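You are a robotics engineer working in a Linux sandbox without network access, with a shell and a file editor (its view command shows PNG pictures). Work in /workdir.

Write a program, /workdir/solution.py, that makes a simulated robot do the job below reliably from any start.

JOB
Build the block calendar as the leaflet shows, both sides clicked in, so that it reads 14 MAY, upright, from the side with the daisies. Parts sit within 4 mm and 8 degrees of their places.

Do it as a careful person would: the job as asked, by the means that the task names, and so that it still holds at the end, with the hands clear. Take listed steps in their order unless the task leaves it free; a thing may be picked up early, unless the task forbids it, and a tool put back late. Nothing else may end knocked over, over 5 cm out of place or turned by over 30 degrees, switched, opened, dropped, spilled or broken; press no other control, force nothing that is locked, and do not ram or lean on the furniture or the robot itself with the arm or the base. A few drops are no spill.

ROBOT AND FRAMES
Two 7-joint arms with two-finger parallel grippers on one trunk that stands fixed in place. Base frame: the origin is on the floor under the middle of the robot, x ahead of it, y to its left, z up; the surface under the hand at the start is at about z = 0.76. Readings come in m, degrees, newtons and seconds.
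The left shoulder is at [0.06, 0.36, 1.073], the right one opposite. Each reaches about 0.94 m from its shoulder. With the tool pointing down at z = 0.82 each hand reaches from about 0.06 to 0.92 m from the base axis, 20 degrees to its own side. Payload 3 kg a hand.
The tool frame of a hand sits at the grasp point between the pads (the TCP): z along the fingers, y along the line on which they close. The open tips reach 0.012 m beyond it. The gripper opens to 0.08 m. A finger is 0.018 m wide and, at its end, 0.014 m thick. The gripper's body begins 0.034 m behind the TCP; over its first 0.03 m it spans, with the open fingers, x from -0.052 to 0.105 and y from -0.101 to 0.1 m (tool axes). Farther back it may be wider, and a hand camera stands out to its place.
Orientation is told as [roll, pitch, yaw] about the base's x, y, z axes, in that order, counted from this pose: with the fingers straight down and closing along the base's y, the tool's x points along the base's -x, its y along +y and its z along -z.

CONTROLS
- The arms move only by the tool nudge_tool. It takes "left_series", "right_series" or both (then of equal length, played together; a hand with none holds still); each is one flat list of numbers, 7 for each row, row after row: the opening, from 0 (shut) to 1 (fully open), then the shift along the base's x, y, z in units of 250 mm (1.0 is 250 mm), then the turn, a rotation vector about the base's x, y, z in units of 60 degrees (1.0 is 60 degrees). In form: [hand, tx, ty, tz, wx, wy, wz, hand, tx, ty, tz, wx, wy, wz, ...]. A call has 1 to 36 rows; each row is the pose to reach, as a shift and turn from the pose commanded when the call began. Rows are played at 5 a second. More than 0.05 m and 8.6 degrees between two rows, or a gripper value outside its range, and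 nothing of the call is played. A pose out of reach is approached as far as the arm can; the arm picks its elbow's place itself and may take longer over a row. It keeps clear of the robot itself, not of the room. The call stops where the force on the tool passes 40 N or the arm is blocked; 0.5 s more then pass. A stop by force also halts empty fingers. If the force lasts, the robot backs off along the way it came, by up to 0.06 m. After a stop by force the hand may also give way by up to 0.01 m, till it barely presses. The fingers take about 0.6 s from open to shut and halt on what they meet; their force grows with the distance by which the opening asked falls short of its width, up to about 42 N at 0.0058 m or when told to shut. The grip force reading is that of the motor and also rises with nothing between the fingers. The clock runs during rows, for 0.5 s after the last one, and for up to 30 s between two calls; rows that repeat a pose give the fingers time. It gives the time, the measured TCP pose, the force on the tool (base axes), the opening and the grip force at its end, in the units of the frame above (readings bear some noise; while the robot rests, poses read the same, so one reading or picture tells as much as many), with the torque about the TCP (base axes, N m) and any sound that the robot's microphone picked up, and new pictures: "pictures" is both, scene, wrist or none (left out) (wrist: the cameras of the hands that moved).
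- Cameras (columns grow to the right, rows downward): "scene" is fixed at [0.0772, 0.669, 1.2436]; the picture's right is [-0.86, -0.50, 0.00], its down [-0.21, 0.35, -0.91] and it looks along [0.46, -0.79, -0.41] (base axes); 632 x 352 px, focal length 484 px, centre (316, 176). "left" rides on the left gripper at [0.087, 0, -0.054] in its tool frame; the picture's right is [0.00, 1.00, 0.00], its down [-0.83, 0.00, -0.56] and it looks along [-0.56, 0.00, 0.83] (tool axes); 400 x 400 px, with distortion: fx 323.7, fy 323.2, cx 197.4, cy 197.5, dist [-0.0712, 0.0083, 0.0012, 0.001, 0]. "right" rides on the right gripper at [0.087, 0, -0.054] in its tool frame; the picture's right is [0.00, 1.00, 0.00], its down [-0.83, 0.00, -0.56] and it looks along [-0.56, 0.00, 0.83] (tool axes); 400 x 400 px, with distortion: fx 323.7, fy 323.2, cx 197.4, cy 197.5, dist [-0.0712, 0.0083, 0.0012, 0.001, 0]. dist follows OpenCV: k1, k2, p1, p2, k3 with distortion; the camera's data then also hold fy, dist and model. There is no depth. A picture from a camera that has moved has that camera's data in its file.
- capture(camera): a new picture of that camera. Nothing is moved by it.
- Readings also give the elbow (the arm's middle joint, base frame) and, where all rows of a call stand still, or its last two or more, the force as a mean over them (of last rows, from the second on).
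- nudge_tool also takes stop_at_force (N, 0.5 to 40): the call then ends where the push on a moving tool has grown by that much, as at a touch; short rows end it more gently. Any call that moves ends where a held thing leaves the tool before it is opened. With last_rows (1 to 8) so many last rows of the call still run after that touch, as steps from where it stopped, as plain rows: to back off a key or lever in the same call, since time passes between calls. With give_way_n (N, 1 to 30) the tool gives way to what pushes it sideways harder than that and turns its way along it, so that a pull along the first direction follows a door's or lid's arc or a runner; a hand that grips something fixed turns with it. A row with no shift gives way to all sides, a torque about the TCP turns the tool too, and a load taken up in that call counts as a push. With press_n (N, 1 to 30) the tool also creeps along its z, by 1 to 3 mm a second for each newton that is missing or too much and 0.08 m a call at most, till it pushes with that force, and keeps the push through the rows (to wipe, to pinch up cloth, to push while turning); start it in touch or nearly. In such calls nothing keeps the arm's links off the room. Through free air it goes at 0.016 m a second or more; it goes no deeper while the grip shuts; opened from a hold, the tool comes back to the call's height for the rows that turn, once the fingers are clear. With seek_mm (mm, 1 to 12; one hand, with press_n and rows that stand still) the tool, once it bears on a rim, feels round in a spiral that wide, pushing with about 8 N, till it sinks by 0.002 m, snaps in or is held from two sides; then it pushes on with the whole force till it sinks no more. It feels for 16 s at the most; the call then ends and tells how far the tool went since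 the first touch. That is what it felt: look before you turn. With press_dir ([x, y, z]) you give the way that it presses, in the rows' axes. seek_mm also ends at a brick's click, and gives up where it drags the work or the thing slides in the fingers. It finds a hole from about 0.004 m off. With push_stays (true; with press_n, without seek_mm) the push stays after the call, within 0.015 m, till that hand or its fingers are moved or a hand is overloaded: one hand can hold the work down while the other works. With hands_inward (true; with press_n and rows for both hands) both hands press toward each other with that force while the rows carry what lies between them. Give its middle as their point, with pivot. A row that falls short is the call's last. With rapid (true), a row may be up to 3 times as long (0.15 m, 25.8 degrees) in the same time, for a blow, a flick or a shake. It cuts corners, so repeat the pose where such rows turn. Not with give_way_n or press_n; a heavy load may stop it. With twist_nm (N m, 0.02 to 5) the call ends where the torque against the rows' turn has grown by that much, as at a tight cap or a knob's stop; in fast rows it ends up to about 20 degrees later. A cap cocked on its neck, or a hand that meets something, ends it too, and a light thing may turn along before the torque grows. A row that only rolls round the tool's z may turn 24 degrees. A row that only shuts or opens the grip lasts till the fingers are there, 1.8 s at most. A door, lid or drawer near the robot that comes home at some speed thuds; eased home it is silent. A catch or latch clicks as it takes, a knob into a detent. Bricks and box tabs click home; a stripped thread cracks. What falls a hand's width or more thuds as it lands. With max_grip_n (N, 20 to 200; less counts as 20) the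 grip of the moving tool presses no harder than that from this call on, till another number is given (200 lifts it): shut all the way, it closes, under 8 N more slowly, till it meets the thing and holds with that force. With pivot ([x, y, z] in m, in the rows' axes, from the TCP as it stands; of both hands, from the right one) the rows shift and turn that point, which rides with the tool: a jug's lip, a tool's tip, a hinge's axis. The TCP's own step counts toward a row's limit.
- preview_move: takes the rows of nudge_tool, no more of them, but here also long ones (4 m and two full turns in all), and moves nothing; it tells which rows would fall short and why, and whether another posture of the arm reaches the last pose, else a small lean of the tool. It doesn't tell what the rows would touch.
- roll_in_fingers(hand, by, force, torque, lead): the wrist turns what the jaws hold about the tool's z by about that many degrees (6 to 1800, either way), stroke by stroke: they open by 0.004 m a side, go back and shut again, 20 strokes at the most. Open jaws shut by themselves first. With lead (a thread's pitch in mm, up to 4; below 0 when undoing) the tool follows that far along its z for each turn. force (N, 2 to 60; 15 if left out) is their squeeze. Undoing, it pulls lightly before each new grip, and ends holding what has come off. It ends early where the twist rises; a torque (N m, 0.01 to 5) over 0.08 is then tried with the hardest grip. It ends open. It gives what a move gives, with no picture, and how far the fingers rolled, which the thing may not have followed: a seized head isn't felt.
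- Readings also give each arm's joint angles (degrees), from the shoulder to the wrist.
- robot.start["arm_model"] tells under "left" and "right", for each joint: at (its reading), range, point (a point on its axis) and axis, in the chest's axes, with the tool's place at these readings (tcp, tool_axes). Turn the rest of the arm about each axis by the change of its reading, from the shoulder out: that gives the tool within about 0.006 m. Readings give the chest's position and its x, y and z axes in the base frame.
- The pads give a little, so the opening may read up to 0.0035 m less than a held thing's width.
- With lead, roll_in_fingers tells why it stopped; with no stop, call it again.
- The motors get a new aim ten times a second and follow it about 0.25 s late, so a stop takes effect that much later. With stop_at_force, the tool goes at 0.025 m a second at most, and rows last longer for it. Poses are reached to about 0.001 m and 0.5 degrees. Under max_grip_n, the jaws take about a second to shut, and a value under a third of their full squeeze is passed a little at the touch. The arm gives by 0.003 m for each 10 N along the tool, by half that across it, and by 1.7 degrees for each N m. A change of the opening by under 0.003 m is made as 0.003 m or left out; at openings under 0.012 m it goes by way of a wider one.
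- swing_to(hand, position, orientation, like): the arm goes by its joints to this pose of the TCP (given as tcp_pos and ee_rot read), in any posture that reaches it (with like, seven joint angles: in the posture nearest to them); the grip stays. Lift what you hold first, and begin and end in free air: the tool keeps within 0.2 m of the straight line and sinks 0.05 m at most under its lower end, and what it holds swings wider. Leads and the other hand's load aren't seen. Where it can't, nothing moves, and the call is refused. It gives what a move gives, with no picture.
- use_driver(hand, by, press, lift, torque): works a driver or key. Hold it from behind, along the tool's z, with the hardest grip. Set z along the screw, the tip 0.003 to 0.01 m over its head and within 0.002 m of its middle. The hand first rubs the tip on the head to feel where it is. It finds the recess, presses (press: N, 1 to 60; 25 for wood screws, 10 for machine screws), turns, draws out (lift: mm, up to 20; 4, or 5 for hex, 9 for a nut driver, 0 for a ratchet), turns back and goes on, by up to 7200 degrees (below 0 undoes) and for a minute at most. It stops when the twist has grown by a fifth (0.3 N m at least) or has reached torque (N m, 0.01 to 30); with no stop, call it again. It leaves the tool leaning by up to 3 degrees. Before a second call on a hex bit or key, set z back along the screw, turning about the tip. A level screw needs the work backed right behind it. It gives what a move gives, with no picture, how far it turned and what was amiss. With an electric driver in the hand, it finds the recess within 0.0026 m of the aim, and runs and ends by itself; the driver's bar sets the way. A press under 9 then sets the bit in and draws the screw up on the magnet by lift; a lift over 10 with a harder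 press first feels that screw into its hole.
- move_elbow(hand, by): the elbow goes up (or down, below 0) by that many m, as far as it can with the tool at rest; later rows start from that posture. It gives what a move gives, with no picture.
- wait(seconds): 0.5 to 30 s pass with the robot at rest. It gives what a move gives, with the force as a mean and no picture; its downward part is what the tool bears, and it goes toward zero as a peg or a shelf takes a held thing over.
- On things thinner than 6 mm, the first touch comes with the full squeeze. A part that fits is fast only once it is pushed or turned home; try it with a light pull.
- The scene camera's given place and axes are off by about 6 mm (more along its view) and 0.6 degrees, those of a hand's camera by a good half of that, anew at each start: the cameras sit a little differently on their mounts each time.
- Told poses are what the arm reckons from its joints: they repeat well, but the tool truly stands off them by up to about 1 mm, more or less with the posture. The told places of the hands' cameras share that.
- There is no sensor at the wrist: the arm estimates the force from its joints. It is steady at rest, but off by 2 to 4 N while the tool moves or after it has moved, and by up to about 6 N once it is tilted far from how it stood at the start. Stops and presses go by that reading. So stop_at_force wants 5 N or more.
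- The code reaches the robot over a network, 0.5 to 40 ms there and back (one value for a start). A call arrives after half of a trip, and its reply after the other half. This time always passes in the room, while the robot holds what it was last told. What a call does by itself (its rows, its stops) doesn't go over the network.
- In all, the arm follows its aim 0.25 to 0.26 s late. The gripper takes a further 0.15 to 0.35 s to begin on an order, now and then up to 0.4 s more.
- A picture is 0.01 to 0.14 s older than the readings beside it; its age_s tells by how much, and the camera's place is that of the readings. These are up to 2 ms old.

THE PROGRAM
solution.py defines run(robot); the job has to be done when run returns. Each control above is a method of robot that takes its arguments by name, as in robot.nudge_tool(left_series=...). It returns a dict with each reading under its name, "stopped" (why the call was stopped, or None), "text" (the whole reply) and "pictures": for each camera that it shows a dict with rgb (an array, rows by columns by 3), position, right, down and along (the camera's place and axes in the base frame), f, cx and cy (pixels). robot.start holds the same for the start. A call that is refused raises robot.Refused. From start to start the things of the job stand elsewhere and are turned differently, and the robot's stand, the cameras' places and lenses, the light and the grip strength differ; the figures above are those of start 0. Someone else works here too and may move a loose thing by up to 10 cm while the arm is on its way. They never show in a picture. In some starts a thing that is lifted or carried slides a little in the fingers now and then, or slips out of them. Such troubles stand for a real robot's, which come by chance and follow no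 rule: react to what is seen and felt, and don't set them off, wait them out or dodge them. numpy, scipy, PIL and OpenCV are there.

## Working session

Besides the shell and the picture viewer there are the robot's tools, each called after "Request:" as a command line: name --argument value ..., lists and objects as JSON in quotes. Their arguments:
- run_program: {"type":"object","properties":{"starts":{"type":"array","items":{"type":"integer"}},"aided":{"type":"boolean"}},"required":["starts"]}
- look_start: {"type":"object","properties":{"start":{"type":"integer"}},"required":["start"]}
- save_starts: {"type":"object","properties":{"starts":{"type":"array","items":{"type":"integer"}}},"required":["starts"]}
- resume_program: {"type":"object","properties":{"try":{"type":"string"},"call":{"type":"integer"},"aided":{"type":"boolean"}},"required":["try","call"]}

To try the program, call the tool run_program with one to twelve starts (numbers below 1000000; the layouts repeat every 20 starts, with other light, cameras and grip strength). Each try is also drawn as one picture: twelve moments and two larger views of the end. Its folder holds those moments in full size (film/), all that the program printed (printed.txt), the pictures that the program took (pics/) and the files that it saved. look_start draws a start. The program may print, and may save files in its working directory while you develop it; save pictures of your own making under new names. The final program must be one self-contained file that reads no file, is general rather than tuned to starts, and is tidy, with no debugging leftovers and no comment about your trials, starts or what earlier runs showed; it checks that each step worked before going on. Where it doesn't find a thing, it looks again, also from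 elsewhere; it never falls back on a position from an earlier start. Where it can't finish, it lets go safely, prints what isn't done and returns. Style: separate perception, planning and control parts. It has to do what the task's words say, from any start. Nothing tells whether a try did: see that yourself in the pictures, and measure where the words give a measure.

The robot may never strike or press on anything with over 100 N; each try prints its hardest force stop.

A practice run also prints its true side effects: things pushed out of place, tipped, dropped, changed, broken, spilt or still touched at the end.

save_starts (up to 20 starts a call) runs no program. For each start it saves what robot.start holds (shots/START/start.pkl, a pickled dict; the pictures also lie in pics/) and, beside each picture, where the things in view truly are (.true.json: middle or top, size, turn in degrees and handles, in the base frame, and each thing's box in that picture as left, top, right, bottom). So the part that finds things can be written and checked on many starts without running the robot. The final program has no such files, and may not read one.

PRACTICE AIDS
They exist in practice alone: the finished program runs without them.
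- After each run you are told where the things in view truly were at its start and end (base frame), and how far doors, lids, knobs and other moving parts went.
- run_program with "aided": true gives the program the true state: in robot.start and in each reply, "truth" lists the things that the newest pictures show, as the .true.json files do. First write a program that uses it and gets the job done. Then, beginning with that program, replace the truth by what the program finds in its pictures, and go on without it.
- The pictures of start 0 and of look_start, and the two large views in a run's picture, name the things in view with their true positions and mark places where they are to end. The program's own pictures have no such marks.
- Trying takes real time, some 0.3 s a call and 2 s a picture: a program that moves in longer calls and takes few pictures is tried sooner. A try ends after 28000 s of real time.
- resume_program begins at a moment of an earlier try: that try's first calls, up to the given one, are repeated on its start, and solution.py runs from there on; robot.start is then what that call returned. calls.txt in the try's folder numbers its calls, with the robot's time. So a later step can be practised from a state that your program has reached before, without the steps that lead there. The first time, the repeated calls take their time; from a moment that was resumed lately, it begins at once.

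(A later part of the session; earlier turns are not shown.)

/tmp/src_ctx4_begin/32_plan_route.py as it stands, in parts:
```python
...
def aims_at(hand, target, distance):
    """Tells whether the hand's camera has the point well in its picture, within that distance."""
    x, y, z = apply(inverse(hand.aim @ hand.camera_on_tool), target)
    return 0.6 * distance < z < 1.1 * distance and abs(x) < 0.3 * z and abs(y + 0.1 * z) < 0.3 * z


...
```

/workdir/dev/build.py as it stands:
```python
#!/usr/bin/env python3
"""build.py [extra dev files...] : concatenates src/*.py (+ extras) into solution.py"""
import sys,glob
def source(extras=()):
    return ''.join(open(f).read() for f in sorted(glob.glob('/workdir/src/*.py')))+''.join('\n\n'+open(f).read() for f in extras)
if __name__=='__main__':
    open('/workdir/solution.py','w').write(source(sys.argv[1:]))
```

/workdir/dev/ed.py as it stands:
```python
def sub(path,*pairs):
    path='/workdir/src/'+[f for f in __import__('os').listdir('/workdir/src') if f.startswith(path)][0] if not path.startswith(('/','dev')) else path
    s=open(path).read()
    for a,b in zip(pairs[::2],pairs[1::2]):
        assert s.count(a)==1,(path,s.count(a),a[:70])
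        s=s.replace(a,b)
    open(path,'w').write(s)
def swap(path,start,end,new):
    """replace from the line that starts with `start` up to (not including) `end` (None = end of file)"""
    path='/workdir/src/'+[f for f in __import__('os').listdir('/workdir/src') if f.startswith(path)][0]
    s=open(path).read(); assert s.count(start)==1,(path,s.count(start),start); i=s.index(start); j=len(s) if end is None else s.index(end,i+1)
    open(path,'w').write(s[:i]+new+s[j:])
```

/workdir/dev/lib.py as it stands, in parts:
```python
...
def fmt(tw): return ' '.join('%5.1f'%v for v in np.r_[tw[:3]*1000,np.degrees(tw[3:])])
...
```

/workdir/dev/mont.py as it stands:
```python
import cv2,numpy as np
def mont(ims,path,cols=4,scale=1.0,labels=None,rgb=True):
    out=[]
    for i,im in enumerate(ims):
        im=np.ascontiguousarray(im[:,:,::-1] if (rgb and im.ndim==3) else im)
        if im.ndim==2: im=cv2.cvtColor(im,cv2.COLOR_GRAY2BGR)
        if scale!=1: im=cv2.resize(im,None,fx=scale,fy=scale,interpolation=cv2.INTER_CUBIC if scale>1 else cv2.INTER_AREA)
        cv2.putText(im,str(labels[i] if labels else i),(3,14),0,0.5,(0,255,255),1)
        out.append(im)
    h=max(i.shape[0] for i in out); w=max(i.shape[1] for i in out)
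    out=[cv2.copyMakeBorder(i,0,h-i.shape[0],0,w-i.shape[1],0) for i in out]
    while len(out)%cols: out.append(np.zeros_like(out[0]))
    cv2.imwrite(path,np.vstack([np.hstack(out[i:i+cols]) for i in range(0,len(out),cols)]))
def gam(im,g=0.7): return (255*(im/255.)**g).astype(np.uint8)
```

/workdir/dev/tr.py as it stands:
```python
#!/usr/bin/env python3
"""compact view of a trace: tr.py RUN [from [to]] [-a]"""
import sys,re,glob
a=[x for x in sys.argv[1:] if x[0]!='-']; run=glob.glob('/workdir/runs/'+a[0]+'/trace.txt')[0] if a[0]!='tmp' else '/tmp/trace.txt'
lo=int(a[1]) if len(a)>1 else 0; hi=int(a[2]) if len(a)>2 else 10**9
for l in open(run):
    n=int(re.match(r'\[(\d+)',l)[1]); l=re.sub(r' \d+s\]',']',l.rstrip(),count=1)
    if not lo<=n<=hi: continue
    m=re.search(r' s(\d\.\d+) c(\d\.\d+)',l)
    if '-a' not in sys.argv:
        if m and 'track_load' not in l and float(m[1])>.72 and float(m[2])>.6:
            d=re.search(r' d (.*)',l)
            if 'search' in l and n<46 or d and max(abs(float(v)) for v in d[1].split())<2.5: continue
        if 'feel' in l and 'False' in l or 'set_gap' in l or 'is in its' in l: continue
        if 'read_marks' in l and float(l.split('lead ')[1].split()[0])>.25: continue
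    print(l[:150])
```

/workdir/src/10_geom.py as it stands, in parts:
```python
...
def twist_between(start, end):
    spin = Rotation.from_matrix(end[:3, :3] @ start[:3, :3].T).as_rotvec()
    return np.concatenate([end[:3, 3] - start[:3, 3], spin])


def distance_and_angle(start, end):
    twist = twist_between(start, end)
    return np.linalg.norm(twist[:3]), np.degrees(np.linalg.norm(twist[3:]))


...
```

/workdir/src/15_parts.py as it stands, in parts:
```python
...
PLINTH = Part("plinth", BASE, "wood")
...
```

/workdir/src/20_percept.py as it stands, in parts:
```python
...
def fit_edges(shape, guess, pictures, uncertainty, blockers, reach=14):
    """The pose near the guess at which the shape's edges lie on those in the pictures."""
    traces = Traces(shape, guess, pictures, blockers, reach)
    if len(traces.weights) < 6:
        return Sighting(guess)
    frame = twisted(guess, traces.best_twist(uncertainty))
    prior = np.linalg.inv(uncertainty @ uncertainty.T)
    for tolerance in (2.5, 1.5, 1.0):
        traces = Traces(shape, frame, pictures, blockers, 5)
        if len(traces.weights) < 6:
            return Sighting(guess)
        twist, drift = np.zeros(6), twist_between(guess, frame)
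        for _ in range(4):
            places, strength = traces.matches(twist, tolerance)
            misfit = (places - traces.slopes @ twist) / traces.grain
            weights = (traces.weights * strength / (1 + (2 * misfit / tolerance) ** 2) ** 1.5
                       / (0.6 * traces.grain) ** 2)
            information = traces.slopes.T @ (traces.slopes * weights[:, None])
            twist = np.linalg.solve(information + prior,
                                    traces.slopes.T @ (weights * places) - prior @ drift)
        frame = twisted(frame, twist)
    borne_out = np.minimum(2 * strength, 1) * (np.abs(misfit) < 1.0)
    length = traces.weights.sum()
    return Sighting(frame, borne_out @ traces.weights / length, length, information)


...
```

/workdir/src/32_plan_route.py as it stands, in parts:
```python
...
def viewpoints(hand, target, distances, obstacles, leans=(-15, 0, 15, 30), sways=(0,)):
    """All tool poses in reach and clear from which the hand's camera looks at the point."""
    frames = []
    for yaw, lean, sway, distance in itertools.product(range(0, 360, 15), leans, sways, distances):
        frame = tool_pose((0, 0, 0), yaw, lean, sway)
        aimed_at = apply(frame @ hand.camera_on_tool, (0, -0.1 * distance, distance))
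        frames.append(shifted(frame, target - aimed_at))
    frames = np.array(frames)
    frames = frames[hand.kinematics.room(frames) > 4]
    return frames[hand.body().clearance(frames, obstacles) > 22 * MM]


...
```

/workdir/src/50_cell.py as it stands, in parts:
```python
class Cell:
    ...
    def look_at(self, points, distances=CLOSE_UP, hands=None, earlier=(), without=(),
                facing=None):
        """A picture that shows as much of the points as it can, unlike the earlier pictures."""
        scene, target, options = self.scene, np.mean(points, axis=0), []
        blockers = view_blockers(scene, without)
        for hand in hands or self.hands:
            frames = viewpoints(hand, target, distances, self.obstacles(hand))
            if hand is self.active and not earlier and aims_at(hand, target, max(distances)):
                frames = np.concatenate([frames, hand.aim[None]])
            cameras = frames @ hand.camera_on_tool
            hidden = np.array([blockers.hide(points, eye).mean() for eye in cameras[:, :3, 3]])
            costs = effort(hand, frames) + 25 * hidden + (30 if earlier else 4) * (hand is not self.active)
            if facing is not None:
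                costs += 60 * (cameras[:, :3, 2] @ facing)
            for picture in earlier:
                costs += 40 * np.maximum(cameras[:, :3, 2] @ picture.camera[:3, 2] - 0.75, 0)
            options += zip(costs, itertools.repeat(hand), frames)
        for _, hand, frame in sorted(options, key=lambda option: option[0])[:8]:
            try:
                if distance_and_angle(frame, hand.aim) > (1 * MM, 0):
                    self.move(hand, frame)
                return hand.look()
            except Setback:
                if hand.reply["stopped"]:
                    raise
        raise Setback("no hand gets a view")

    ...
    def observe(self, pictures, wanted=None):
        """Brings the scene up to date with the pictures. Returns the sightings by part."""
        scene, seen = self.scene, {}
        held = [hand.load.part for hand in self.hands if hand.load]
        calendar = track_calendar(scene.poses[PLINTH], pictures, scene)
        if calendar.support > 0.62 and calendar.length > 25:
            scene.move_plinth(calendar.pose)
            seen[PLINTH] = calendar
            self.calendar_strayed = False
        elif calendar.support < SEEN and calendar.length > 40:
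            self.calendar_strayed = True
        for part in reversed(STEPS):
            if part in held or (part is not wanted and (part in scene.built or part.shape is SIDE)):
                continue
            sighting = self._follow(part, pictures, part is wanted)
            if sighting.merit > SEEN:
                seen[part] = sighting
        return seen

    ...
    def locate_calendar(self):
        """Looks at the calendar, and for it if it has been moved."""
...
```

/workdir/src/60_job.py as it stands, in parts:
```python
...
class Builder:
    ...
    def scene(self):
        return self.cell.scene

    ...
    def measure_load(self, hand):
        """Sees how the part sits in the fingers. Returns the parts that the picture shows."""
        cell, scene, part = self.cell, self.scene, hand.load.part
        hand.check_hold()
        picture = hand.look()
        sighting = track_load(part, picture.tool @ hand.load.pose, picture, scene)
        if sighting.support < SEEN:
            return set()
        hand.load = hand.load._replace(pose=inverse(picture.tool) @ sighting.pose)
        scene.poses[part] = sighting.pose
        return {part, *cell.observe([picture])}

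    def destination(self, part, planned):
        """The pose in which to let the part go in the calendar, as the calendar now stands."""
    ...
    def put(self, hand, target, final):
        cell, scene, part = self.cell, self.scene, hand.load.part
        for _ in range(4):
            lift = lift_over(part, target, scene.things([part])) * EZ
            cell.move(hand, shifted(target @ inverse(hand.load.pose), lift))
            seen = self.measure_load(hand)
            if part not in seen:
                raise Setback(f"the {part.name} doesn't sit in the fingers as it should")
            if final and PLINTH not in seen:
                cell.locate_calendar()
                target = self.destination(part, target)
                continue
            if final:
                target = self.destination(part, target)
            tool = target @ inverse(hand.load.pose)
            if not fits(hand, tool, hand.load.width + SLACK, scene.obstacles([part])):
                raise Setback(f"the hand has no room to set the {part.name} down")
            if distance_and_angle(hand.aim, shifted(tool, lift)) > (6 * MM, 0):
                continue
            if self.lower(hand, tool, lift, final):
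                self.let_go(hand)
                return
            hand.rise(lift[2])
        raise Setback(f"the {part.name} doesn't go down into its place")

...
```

```bash
cd /workdir; python3 -c "
import cv2
im=cv2.imread('runs/026_start0/film.png'); print(im.shape)
h=im.shape[0]; c=im[int(h*.55):]; cv2.imwrite('dev/m.png',cv2.resize(c,None,fx=min(1,1300/c.shape[1]),fy=min(1,1300/c.shape[1])))"; ls runs/026_start0/film | head -20
```

```text
(1000, 1280, 3)
00_0s.png
01_31s.png
02_57s.png
03_87s.png
04_122s.png
05_159s.png
06_216s.png
07_271s.png
08_337s.png
09_416s.png
10_517s.png
11_614s.png
```

View /workdir/dev/m.png

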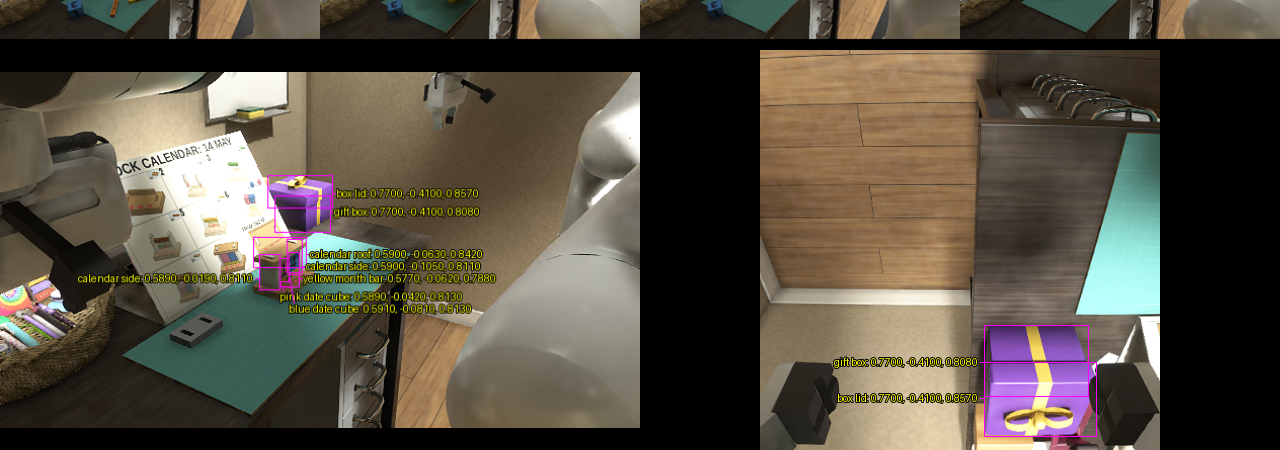

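```bash
cd /workdir; python3 dev/tr.py 027_start15 88 104 -a | cut -c1-150; python3 dev/tr.py 026_start7 86 100 -a| cut -c1-150; echo; python3 dev/tr.py 027_start17 232 262 -a| grep -v "track [gyobp]" |cut -c1-150; echo;  python3 dev/tr.py 027_start11 304 330 -a| grep -v "track [gyobp]" |cut -c1-150
```

```text
[89] track_calendar s0.92 c0.82 v1.04 n62 d 0.4 0.4 -0.2 -0.1 -0.0 0.2
[89] track left side s1.00 c0.94 v1.00 n12 d -0.4 0.3 -0.3 -0.0 -0.0 -0.4
[89] sits left side True off 0.0 -0.1 0.0 0.0 0.1 -0.5
[89] >> The left side is in its place.
[91] track green bar s1.00 c0.87 v1.00 n26 d -0.0 1.0 0.2 0.7 1.2 -0.6
[91] sits green bar False off 272.0 -63.2 -16.3 0.1 0.1 -29.2
[91] TRANSFER green bar left w12 [1. 0. 9.] [ 0.535 -0.16   0.781] yaw -120 tilt 8 -> [0.554 0.112 0.797] yaw -105 tilt 8 True
[93] track green bar s0.99 c0.93 v1.00 n22 d -0.5 -0.6 0.1 0.1 0.1 -0.1
[96] feel left False z 0.7814 err -0.2 0.5 0.2 -0.0 0.1 -0.0 F [0.0, -0.7, 0.5]
[98] set_gap left 0.0 22N q [  5.  68.  54.  86. -55.  53. -48.]
[101] >> Trying again: the fingers didn't close on the green bar.
[104] track green bar s0.11 c0.20 v1.00 n22 d 0.6 0.8 -0.2 -0.0 0.0 -0.7
[104] search green bar s0.94 c0.99 v0.69 n30 dbt0.04 at [ 0.613 -0.15   0.772]
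[104] track green bar s0.98 c0.99 v0.69 n30 d 0.1 -0.5 -0.6 0.3 1.1 -0.1
[87] track_calendar s0.95 c0.81 v0.97 n58 d -0.2 -0.1 0.2 0.1 0.1 -0.1
[87] search roof s0.52 c0.81 v0.46 n28 dbt0.07 at [ 0.696 -0.067  0.799]
[87] track green bar s1.00 c0.99 v1.00 n26 d -0.2 0.3 0.1 0.1 -0.1 -0.1
[87] sits green bar False off -83.6 -114.2 -16.2 0.1 -0.1 43.1
[87] TRANSFER green bar right w12 [-1.  0.  9.] [0.634 0.042 0.781] yaw 133 tilt 8 -> [ 0.703 -0.042  0.796] yaw 105 tilt 8 True
[90] track_calendar s0.99 c0.36 v0.35 n21 d 0.8 0.2 0.1 -0.1 -0.1 0.1
[90] track green bar s0.99 c0.99 v1.00 n22 d 0.8 0.1 -0.1 -0.0 0.0 0.2
[93] feel right False z 0.7808 err -0.2 0.1 0.3 -0.1 -0.1 -0.3 F [1.9, 1.1, 1.0]
[95] set_gap right 0.0 27N q [  4.  59.  37.  85. -32.  49. -85.]
[98] >> Trying again: the fingers didn't close on the green bar.

[233] set_gap left 49.0 34N q [ 13.  33.  27. 123. -40.  44. -20.]
[236] track_load roof s0.99 c0.90 v0.74 n82 d(tool) -0.1 0.7 0.6 0.0 0.0 0.2
[238] track_calendar s0.28 c0.42 v0.94 n56 d -0.0 -0.5 -0.0 0.0 -0.0 -0.4
[238] search_calendar s0.25 c0.57 v0.83 n50 d 24.4 44.1 -0.1 -0.0 -0.0 -34.8
[240] track_calendar s0.28 c0.68 v0.91 n55 d 0.0 3.4 -0.1 -0.0 -0.1 -0.1
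[240] search_calendar s0.24 c0.79 v1.28 n77 d -48.2 -35.0 0.0 -0.0 -0.1 -165.5
[242] track_calendar s0.31 c0.33 v1.00 n60 d -0.2 -0.3 -0.0 -0.0 -0.0 -0.0
[242] search_calendar s0.06 c0.70 v0.42 n25 d 51.7 -273.1 -0.1 -0.0 -0.0 -7.0
[244] track_calendar s0.27 c0.62 v1.40 n84 d -0.2 0.2 -0.2 -0.0 -0.1 -0.1
[244] search_calendar s0.27 c0.85 v1.43 n86 d 42.9 7.3 0.2 -0.0 -0.0 -165.2
[246] track_calendar s0.25 c0.69 v1.36 n81 d -0.5 0.3 -0.2 0.0 -0.1 -0.1
[246] search_calendar s0.25 c0.83 v1.44 n86 d 44.0 0.4 0.3 0.0 0.1 179.5
[246] >> Trying again: the calendar isn't seen well enough.
[248] track_load roof s1.00 c0.74 v0.80 n82 d(tool) 0.1 -0.1 0.2 -0.0 -0.1 0.0
[249] feel left False z 0.7817 err 0.0 0.3 0.3 0.0 0.2 -0.1 F [-0.6, -0.1, -0.2]
[255] track roof s0.93 c0.79 v1.00 n78 d -0.5 1.2 0.2 0.0 0.1 0.0
[257] track_calendar s0.93 c0.76 v1.59 n95 d -0.0 0.1 -0.3 -0.0 -0.1 -0.1
[259] track roof s0.97 c0.73 v1.00 n61 d -0.3 -0.1 -0.0 -0.0 0.0 -0.1
[259] sits roof False off 168.3 15.2 -70.8 -0.1 0.2 89.9
[259] TRANSFER roof right w50 [ 0.  0. 10.] [ 0.604 -0.059  0.78 ] yaw -0 tilt 0 -> [0.588 0.11  0.85 ] yaw 90 tilt 0 True

[304] set_gap left 49.0 36N q [ 23.  52.  35.  93. -44.  69. -14.]
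[307] track_load roof s0.91 c0.90 v0.71 n61 d(tool) -0.2 0.8 0.6 -0.0 -0.1 -0.1
[309] track_calendar s0.27 c0.55 v0.93 n56 d 0.4 -0.7 0.0 0.0 0.0 -0.2
[309] search_calendar s0.21 c0.68 v0.50 n30 d 35.1 -95.3 0.0 0.0 0.0 -143.7
[311] track_calendar s0.22 c0.80 v0.90 n54 d -0.3 -0.2 0.0 -0.0 0.0 0.5
[311] search_calendar s0.31 c0.74 v0.72 n43 d 29.4 -39.6 0.1 -0.0 -0.0 -83.6
[314] track_calendar s0.31 c0.77 v1.03 n62 d -0.4 -0.8 0.0 0.0 0.0 -0.3
[314] search_calendar s0.30 c0.77 v1.03 n62 d -0.4 -0.9 0.0 0.0 0.0 -0.2
[316] track_calendar s0.30 c0.70 v0.81 n48 d -1.0 0.6 0.0 -0.0 0.0 1.4
[316] search_calendar s0.30 c0.82 v0.45 n27 d -77.5 -42.1 0.0 -0.0 0.0 82.4
[318] track_calendar s0.33 c0.46 v0.98 n59 d 0.2 -1.0 0.0 -0.0 0.0 -0.5
[318] search_calendar s0.33 c0.46 v0.98 n59 d 0.2 -1.0 0.0 -0.0 0.0 -0.5
[318] >> Trying again: the calendar isn't seen well enough.
[320] track_load roof s1.00 c0.87 v0.71 n61 d(tool) 0.1 0.0 0.0 0.0 -0.1 -0.1
[321] feel left False z 0.7823 err 0.6 0.0 0.4 -0.1 0.1 -0.0 F [2.7, 0.4, 1.2]
[327] track roof s0.93 c0.89 v1.00 n73 d -1.0 0.4 0.4 -0.1 -0.0 0.1
[329] track_calendar s0.93 c0.65 v1.36 n82 d 0.4 -0.7 0.1 -0.2 0.1 -0.2
```

```bash
cd /workdir; cat > /tmp/e10.py <<'EOF'
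exec(open('/workdir/dev/ed.py').read())
sub('32_','''    """All tool poses in reach and clear from which the hand's camera looks at the point."""
    frames = []
''','''    """All tool poses in reach and clear from which the hand's camera looks at the point.

    The point is seen above the picture's middle: clear of the fingers and what they hold.
    """
    frames, above = [], 0.35 if hand.load else 0.1
''','(0, -0.1 * distance, distance)','(0, -above * distance, distance)')
sub('50_','''            if hand is self.active and not earlier and aims_at(hand, target, max(distances)):
''','''            if (hand is self.active and not earlier and not hand.load
                    and aims_at(hand, target, max(distances))):
''','''        held = [hand.load.part for hand in self.hands if hand.load]
''','''        held = {hand.load.part: hand.tool @ hand.load.pose for hand in self.hands if hand.load}
        scene.poses.update(held)
''','''        for hand in hands or self.hands:
''','''        for hand in hands or [hand for hand in self.hands if hand.load] or self.hands:
''')
sub('60_','''        for _ in range(4):
            lift = lift_over''','''        looked = False
        for _ in range(5):
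            lift = lift_over''','''            if final and PLINTH not in seen:
                cell.locate_calendar()
                target = self.destination(part, target)
                continue
''','''            if final and PLINTH not in seen and (cell.calendar_strayed or not looked):
                cell.locate_calendar()
                looked, target = True, self.destination(part, target)
                continue
''','''        scene.poses[part] = sighting.pose
        return {part, *cell''','''        return {part, *cell''')
EOF
python3 /tmp/e10.py; python3 - <<'EOF'
exec(open('/workdir/dev/lib.py').read())
for run in ('027_start9','027_start14','026_start13'):
    f=open('/workdir/runs/%s/scenes.pkl'%run,'rb'); last=None; print(run)
    try:
        while True:
            s=pickle.load(f); P=s[2]['plinth']
            if last is not None and (distance_and_angle(last,P)[0]>.0015 or distance_and_angle(last,P)[1]>.8): print('  before',s[0],fmt(twist_between(last,P)),s[3][-1:])
            last=P
    except EOFError: pass
EOF
python3 dev/tr.py 027_start9 176 235 | cut -c1-150
```

```text
027_start9
  before 145   0.6  -2.7  -0.1   0.0   0.2   1.3 ['left side']
  before 157   3.6  -0.4  -0.1  -0.0  -0.1   0.7 ['green bar']
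  before 207   0.4  -3.0  -0.0   0.0   0.2   1.4 ['green bar']
  before 219   2.4   0.1   0.4  -0.1  -0.1   0.4 ['orange bar']
  before 241   3.1  -2.6   0.3  -0.0   0.1   1.4 ['orange bar']
  before 257   2.4  -0.0   0.1   0.0  -0.0   0.5 ['yellow bar']
  before 279  -0.4   1.5  -0.4   0.1  -0.0  -0.2 ['pink cube']
  before 331  -0.0  -2.1  -0.0  -0.1   0.1   0.4 ['blue cube']
027_start14
  before 110   0.1  -3.2  -0.5  -0.0  -0.0   1.2 ['left side']
  before 122   1.9  -0.4  -0.4  -0.0  -0.0   0.3 ['green bar']
  before 142   0.6  -2.1  -0.2  -0.1  -0.0   1.0 ['green bar']
  before 154   2.4  -0.3   0.0  -0.1  -0.0   0.1 ['orange bar']
  before 175   2.9   2.0  -0.0   0.0   0.1  -1.2 ['orange bar']
026_start13
  before 45   2.1   0.6  -0.9  -0.2  -0.1   0.3 []
  before 108  -2.0  -0.1  -0.1   0.1   0.1  -0.7 ['left side']
  before 110   0.0  -1.9  -0.5   0.0  -0.1   0.6 ['left side']
  before 142  -0.1  -1.9  -0.3  -0.1  -0.2   0.7 ['green bar']
  before 186   0.9  -1.7  -0.3  -0.2  -0.1   1.0 ['orange bar']
  before 228   3.1   2.9  -0.1  -0.1  -0.1   1.8 ['pink cube']
  before 236  -1.9  -3.1  -0.5   0.1   0.2  -1.2 ['pink cube']
  before 250  -0.7   0.1   0.3   0.1   0.1  -0.8 ['blue cube']
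[183] _call left stopped in row 6 (left hand): the held thing left the tool; the commanded pose is now the measured one | -0.4 -0.7 -6.5 -0.0 -0.3 0.1
[183] >> Trying again: the orange bar slipped out of the fingers.
[186] sits orange bar False off -176.7 -81.0 -15.7 -0.0 0.0 -1.6
[186] TRANSFER orange bar right w12 [-1.  0.  9.] [0.605 0.131 0.781] yaw 90 tilt 8 -> [ 0.66  -0.044  0.797] yaw 107 tilt 8 True
[189] search blue cube s0.76 c0.94 v0.39 n6 dbt0.02 at [0.703 0.284 0.776]
[197] track_load orange bar s1.00 c0.96 v0.95 n17 d(tool) -1.6 -0.2 0.0 -0.0 0.0 -0.0
[205] track_calendar s0.88 c0.69 v1.44 n86 d 0.4 -3.0 -0.0 0.0 0.2 1.4
[205] sits orange bar False off 1.9 -30.9 0.0 -0.0 0.0 13.6
[207] track orange bar s0.71 c0.98 v1.00 n30 d -0.4 0.2 -0.1 0.0 -0.1 -0.2
[207] search orange bar s0.82 c0.98 v1.00 n21 dbt0.03 at [ 0.661 -0.05   0.788]
[217] sits orange bar True off 0.7 -0.1 0.0 -0.1 0.1 -0.1
[219] read_marks yellow bar lead 0.18 turned 180
[221] sits yellow bar False off 161.4 -76.7 -15.5 -0.1 0.0 15.3
[221] TRANSFER yellow bar right w12 [1. 0. 9.] [ 0.614 -0.212  0.781] yaw 109 tilt 8 -> [ 0.662 -0.048  0.797] yaw 108 tilt 8 True
[223] read_marks yellow bar lead 0.19 turned 0
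[231] track_load yellow bar s0.86 c0.98 v0.95 n17 d(tool) -2.6 -0.2 -0.0 -0.0 0.1 -0.0
```

```bash
cd /workdir; ls; ls src dev; wc -l src/*.py; ls runs | tail -20; cat dev/mk.sh dev/mkc.sh dev/chaos.py
```

```text
dev
pics
runs
shots
solution.py
src
start0
dev:
a.png
b.png
base.py
base2.py
build.py
chaos.py
colstat.py
crop.py
dims.py
ed.py
fit0.py
glyphs.pkl
glyphs.py
held.py
leaf.png
lib.py
logrobot.py
m.png
m0.png
m1.png
mk.sh
mkc.sh
mont.py
pics.py
plan_all.py
rect.py
smoke.py
t_collect.py
t_prev.py
tab.py
tab2.py
tr.py
trace.py
v_cases.py
v_search.py
x_cal.py
x_load.py
x_push.py

src:
00_head.py
10_geom.py
15_parts.py
20_percept.py
22_mount.py
23_marks.py
24_find.py
30_plan_arm.py
32_plan_route.py
34_plan_grasp.py
40_control.py
50_cell.py
60_job.py
    23 src/00_head.py
   223 src/10_geom.py
   270 src/15_parts.py
   390 src/20_percept.py
    50 src/22_mount.py
    72 src/23_marks.py
   148 src/24_find.py
   119 src/30_plan_arm.py
    70 src/32_plan_route.py
   337 src/34_plan_grasp.py
   155 src/40_control.py
   267 src/50_cell.py
   311 src/60_job.py
  2435 total
023_start12
024_start0
024_start10
024_start12
024_start13
024_start18
024_start8
025_start3
026_start0
026_start12
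026_start13
026_start5
026_start6
026_start7
027_start11
027_start14
027_start15
027_start16
027_start17
027_start9
cd /workdir; python3 dev/build.py dev/logrobot.py dev/trace.py && python3 -m pyflakes solution.py 2>/dev/null | head; python3 -c "import ast;ast.parse(open('/workdir/solution.py').read())"
cd /workdir; echo "CHAOS_P=${1:-0.5}; CHAOS_SEED=${2:-0}" > /tmp/chaos_cfg.py; python3 dev/build.py dev/logrobot.py dev/trace.py /tmp/chaos_cfg.py dev/chaos.py; python3 -c "import ast;ast.parse(open('/workdir/solution.py').read())"
_run2=run
def run(robot):
    """dev only: lets go of carried parts at random moments, to exercise the recovery"""
    rng=np.random.default_rng(int(robot.start['pictures']['scene']['rgb'].sum())%100003+CHAOS_SEED)
    plan={p:('rise' if rng.random()<.35 else 'travel') for p in STEPS if rng.random()<CHAOS_P}
    oldplay=Hand._play; state={}
    def play(h,frames,**k):
        frames=list(frames)
        if h.load and not k and not h.lost_load and plan.get(h.load.part)==state.get('phase') and h.load.part in plan:
            i=int(rng.integers(len(frames)//2 if state['phase']=='rise' else 2,max(len(frames)-1,3)))
            del plan[h.load.part]
            if not oldplay(h,frames[:i]): return False
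            h.opening=min(h.load.width+.012,.08); h._call((frames[i:]+frames[-1:]*4)[:4]); h.set_gap(0)
            TRACE('CHAOS dropped',h.load.part.name,state['phase'],h.tool[:3,3].round(3))
            if not h.lost_load: return oldplay(h,frames[-1:]) if distance_and_angle(h.aim,frames[-1])[0]<.04 else False
            return False
        return oldplay(h,frames,**k)
    Hand._play=play
    for name in('rise','travel'):
        def mk(name,old):
            def new(h,*a):
                state['phase']=name
                try: return old(h,*a)
                finally: state['phase']=None
            return new
        setattr(Hand,name,mk(name,getattr(Hand,name)))
    _run2(robot)
```

```bash
cd /workdir; cat src/60_job.py
```

```text
# ======================================================================================
# Job
# ======================================================================================

class Builder:
    """Does the leaflet's steps in order, and takes up again whatever didn't come off."""

    ROUNDS = 60
    SETBACKS = 12

    def __init__(self, robot):
        self.cell = Cell(robot)
        self.clicked = set()
        self.mishaps = collections.defaultdict(list)
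        self.setbacks = collections.Counter()

    @property
    def scene(self):
        return self.cell.scene

    def missing(self):
        return [part for part in STEPS if self.scene is None or part not in self.scene.built]

    def build(self):
        self.cell.survey()
        for _ in range(self.ROUNDS):
            part = next(iter(self.missing()), None)
            try:
                self.free_hands()
                if part is not None:
                    self.advance(part)
                elif self.inspect():
                    return
            except Setback as setback:
                print(f"Trying again: {setback}.")
                self.setbacks[part] += 1
                if self.setbacks[part] > self.SETBACKS:
                    raise
        raise Setback("it takes too many goes")

    def sits(self, part, distance=2.5 * MM, angle=4.0):
        twist = self.scene.misplacement(part)
        return (np.linalg.norm(twist[:3]) < distance
                and np.degrees(np.linalg.norm(twist[3:])) < angle
                and (part.shape is not SIDE or part in self.clicked))

    def advance(self, part):
        """Looks at the part and does the one thing that brings it nearer to its place."""
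        cell, scene = self.cell, self.scene
        cell.locate(part)
        if cell.calendar_strayed:
            cell.locate_calendar()
            cell.locate(part)
        if self.sits(part):
            scene.built.append(part)
            print(f"The {part.name} is in its place.")
        elif (plan := plan_push(part, scene, cell.hands)) is not None:
            self.push(part, plan)
        elif (other := in_the_way(part, scene, cell.hands)) is not None:
            cell.locate(other)
            self.transfer(other, self.planner(other).aside())
        else:
            self.transfer(part, self.planner(part).onward())

    def planner(self, part):
        return TransferPlanner(part, self.scene, self.cell.hands, self.mishaps[part])

    def transfer(self, part, options):
        if not options:
            if self.scene.gift_box is None:
                self.cell.locate_gift_box()
            raise Setback(f"there is no way to move the {part.name}")
        hand, grasp, width, target, final = options[0]
        attempt = (hand, self.scene.poses[part] @ grasp)
        try:
            self.pick(hand, part, grasp, width)
            self.put(hand, target, final)
        except Setback:
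            self.mishaps[part].append(attempt)
            raise

    def pick(self, hand, part, grasp, width):
        cell, scene = self.cell, self.scene
        planned = scene.poses[part]
        cell.move(hand, way_in(planned @ grasp)[0])
        picture = hand.look()
        if part not in cell.observe([picture], part):
            raise Setback(f"the {part.name} isn't where it was")
        cell.reads(part, [picture])
        distance, angle = distance_and_angle(planned, scene.poses[part])
        if distance > 8 * MM or angle > 8:
            raise Setback(f"the {part.name} isn't where it was")
        tool = scene.poses[part] @ grasp
        gap = widest_gap(tool, width, scene.obstacles([part]))
        if gap is None:
            raise Setback(f"there is no room for the fingers at the {part.name}")

        hand.set_gap(gap)
        if hand.feel(*way_in(tool)[1:]):
            hand.back_off()
            raise Setback(f"the hand touched something above the {part.name}")
        hand.set_gap(0)
        if not -3.5 * MM < hand.gap - width < 1.5 * MM:
            hand.set_gap(max(gap, hand.gap + SLACK))
            hand.back_off()
            raise Setback(f"the fingers didn't close on the {part.name}")
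        hand.load = Load(part, inverse(grasp), width)
        hand.rise(lift_over(part, scene.poses[part], scene.things([part])))
        hand.check_hold()

    def measure_load(self, hand):
        """Sees how the part sits in the fingers. Returns the parts that the picture shows."""
        cell, scene, part = self.cell, self.scene, hand.load.part
        hand.check_hold()
        picture = hand.look()
        sighting = track_load(part, picture.tool @ hand.load.pose, picture, scene)
        if sighting.support < SEEN:
            return set()
        hand.load = hand.load._replace(pose=inverse(picture.tool) @ sighting.pose)
        return {part, *cell.observe([picture])}

    def destination(self, part, planned):
        """The pose in which to let the part go in the calendar, as the calendar now stands."""
        scene = self.scene
        target = least_turned(scene.set_downs(part), planned)
        if part.shape is CUBE:
            shift = -0.3 * MM if part is PINK_CUBE else (scene.misplacement(PINK_CUBE)[0] - 1 * MM) / 2
            target = shifted(target, scene.poses[PLINTH][:3, 0] * shift)
        return target

    def put(self, hand, target, final):
        cell, scene, part = self.cell, self.scene, hand.load.part
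        looked = False
        for _ in range(5):
            lift = lift_over(part, target, scene.things([part])) * EZ
            cell.move(hand, shifted(target @ inverse(hand.load.pose), lift))
            seen = self.measure_load(hand)
            if part not in seen:
                raise Setback(f"the {part.name} doesn't sit in the fingers as it should")
            if final and PLINTH not in seen and (cell.calendar_strayed or not looked):
                cell.locate_calendar()
                looked, target = True, self.destination(part, target)
                continue
            if final:
                target = self.destination(part, target)
            tool = target @ inverse(hand.load.pose)
            if not fits(hand, tool, hand.load.width + SLACK, scene.obstacles([part])):
                raise Setback(f"the hand has no room to set the {part.name} down")
            if distance_and_angle(hand.aim, shifted(tool, lift)) > (6 * MM, 0):
                continue
            if self.lower(hand, tool, lift, final):
                self.let_go(hand)
                return
            hand.rise(lift[2])
        raise Setback(f"the {part.name} doesn't go down into its place")

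    def lower(self, hand, tool, lift, final):
        """Brings the held part down. Tells whether it arrived."""
        part, clicks = hand.load.part, hand.clicks
        way = [shifted(tool, lift - 3 * MM * EZ), shifted(tool, -0.5 * MM * EZ)]
        if final and part is PINK_CUBE:
            inward = 2.5 * MM * self.scene.poses[PLINTH][:3, 0]
            way[:1] = [shifted(way[0], inward), shifted(tool, inward + 4 * MM * EZ),
                       shifted(tool, 3 * MM * EZ)]
        if final and part.shape is BAR:
            bar = AskewBar(part, tool @ hand.load.pose, self.scene)
            across = (bar.play + 1 * MM) * bar.lead * self.scene.poses[PLINTH][:3, 0]
            way[1:] = [shifted(tool, 1.5 * MM * EZ), shifted(tool, across + 1.5 * MM * EZ),
                       shifted(way[1], across)]
        hand.feel(*way, stride=3.5 * MM)
        hand.check_hold()

        def height():
            return hand.tool[2, 3] - tool[2, 3]

        if final and part.shape is SIDE:
            for force in (12, 18):
                if 7 * MM < height() < 12 * MM:
                    hand.press(force)
            if 7 * MM < height() < 12 * MM:
                hand.seek()
            for force in (27, 36):
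                if height() < 7 * MM and hand.clicks == clicks:
                    hand.press(force)
            if hand.clicks > clicks:
                self.clicked.add(part)
            return part in self.clicked
        if 5 * MM < height() < 15 * MM and (part.shape is SIDE or (part is ROOF and final)):
            hand.seek()
        return height() < 5 * MM

    def let_go(self, hand):
        part, scene = hand.load.part, self.scene
        scene.poses[part] = scene.settled(part, hand.tool @ hand.load.pose)
        gap = widest_gap(hand.aim, hand.load.width, scene.obstacles([part]))
        hand.set_gap(gap or hand.load.width + SLACK)
        hand.load = None
        hand.back_off()
        hand.set_gap(WIDEST_GAP)

    def push(self, part, plan):
        """Makes one stroke that takes a bar toward its place."""
        cell, scene, hand = self.cell, self.scene, plan.hand
        planned = next_stroke(part, scene)
        start, end = push_ends(planned, plan.tool)
        cell.move(hand, way_in(start)[0])
        if self.contradicts(hand.look(), part):
            raise Setback(f"the {part.name} isn't where it was")
        hand.set_gap(plan.gap)
        touched = hand.feel(*way_in(start)[1:])
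        if not touched:
            hand.feel(end, force=10, stride=3 * MM)
            hand.glide(shifted(hand.aim, -2 * MM * planned.start[:3, 1]))
            scene.poses[part] = (
                shifted(scene.poses[part], (planned.length - 4.5 * MM) * planned.start[:3, 1])
                if planned.sideways else part.nearest_variant(scene.place(part), scene.poses[part]))
        hand.back_off()
        hand.set_gap(WIDEST_GAP)
        if touched:
            raise Setback(f"the hand touched something beside the {part.name}")

    def contradicts(self, picture, part):
        """Tells whether the picture shows the calendar or the part other than they were seen."""
        cell, scene = self.cell, self.scene
        before = {thing: scene.poses[thing] for thing in (PLINTH, part)}
        cell.observe([picture], part)
        return cell.calendar_strayed or any(
            thing not in scene.poses or distance_and_angle(frame, scene.poses[thing])[0] > 3 * MM
            for thing, frame in before.items())

    def inspect(self):
        """Looks the finished calendar over from the daisies. What is amiss is to be done again."""
        cell, scene = self.cell, self.scene
        pictures = []
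        for _ in range(3):
            pictures.append(cell.look_at_front(pictures))
            if PLINTH not in cell.observe(pictures[-1:]):
                cell.locate_calendar()
                pictures = []
                continue
            amiss = [part for part in STEPS if not self.looks_right(part, pictures)]
            if not amiss:
                return True
        if pictures:
            scene.built = [part for part in scene.built if part in (GREEN_BAR, ORANGE_BAR)
                           or STEPS.index(part) < STEPS.index(amiss[0])]
            scene.read.difference_update(amiss)
        raise Setback("the calendar doesn't look as the leaflet shows")

    def looks_right(self, part, pictures):
        """Tells whether the part is in its place and reads right, as far as it shows at all."""
        scene = self.scene
        if part in (GREEN_BAR, ORANGE_BAR):
            return True
        sighting = track(part, scene.poses[part], pictures, scene)
        if sighting.support < SEEN or sighting.colour < 0.3:
            return False
        scene.poses[part] = sighting.pose
        blockers = view_blockers(scene, [part])
        return self.sits(part, 3.5 * MM, 6.0) and all(
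            sum(mark_evidence(part.shape, sighting.pose, mark, picture, blockers)
                for picture in pictures) > 0 for mark in part.marks[:1])

    def free_hands(self):
        """Sets down what a hand still holds, or notes that it is gone."""
        for hand in self.cell.hands:
            if hand.load and not hand.lost_load:
                self.put_down(hand)
            if hand.load:
                self.scene.drop(hand.load.part, hand.tool @ hand.load.pose)
                hand.load = None
            if hand.opening < WIDEST_GAP:
                hand.set_gap(WIDEST_GAP)

    def put_down(self, hand):
        """Sets the held part down on the board; by feel alone if it isn't seen in the fingers."""
        scene, part = self.scene, hand.load.part
        scene.poses[part] = hand.aim @ hand.load.pose
        target = plan_put_down(hand, scene)
        self.cell.move(hand, shifted(target @ inverse(hand.load.pose), HOVER * EZ))
        self.measure_load(hand)
        tool = target @ inverse(hand.load.pose)
        if not fits(hand, tool, hand.load.width + SLACK, scene.obstacles([part])):
            tool = shifted(hand.aim, -HOVER * EZ)
        hand.feel(tool)
        self.let_go(hand)

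    def finish(self):
        """Leaves both hands empty and out of the way."""
        for _ in range(3 * (self.scene is not None)):
            try:
                self.free_hands()
                for hand in (self.cell.active, self.cell.other(self.cell.active)):
                    self.cell.park(hand)
                return
            except Setback as setback:
                print(f"Clearing the hands again: {setback}.")


def run(robot):
    builder = Builder(robot)
    try:
        builder.build()
        print("The calendar is built and reads 14 MAY.")
    except Setback as setback:
        print(f"Not finished, as {setback}. Not in place: "
              + ", ".join(part.name for part in builder.missing()) + ".")
    finally:
        builder.finish()
```

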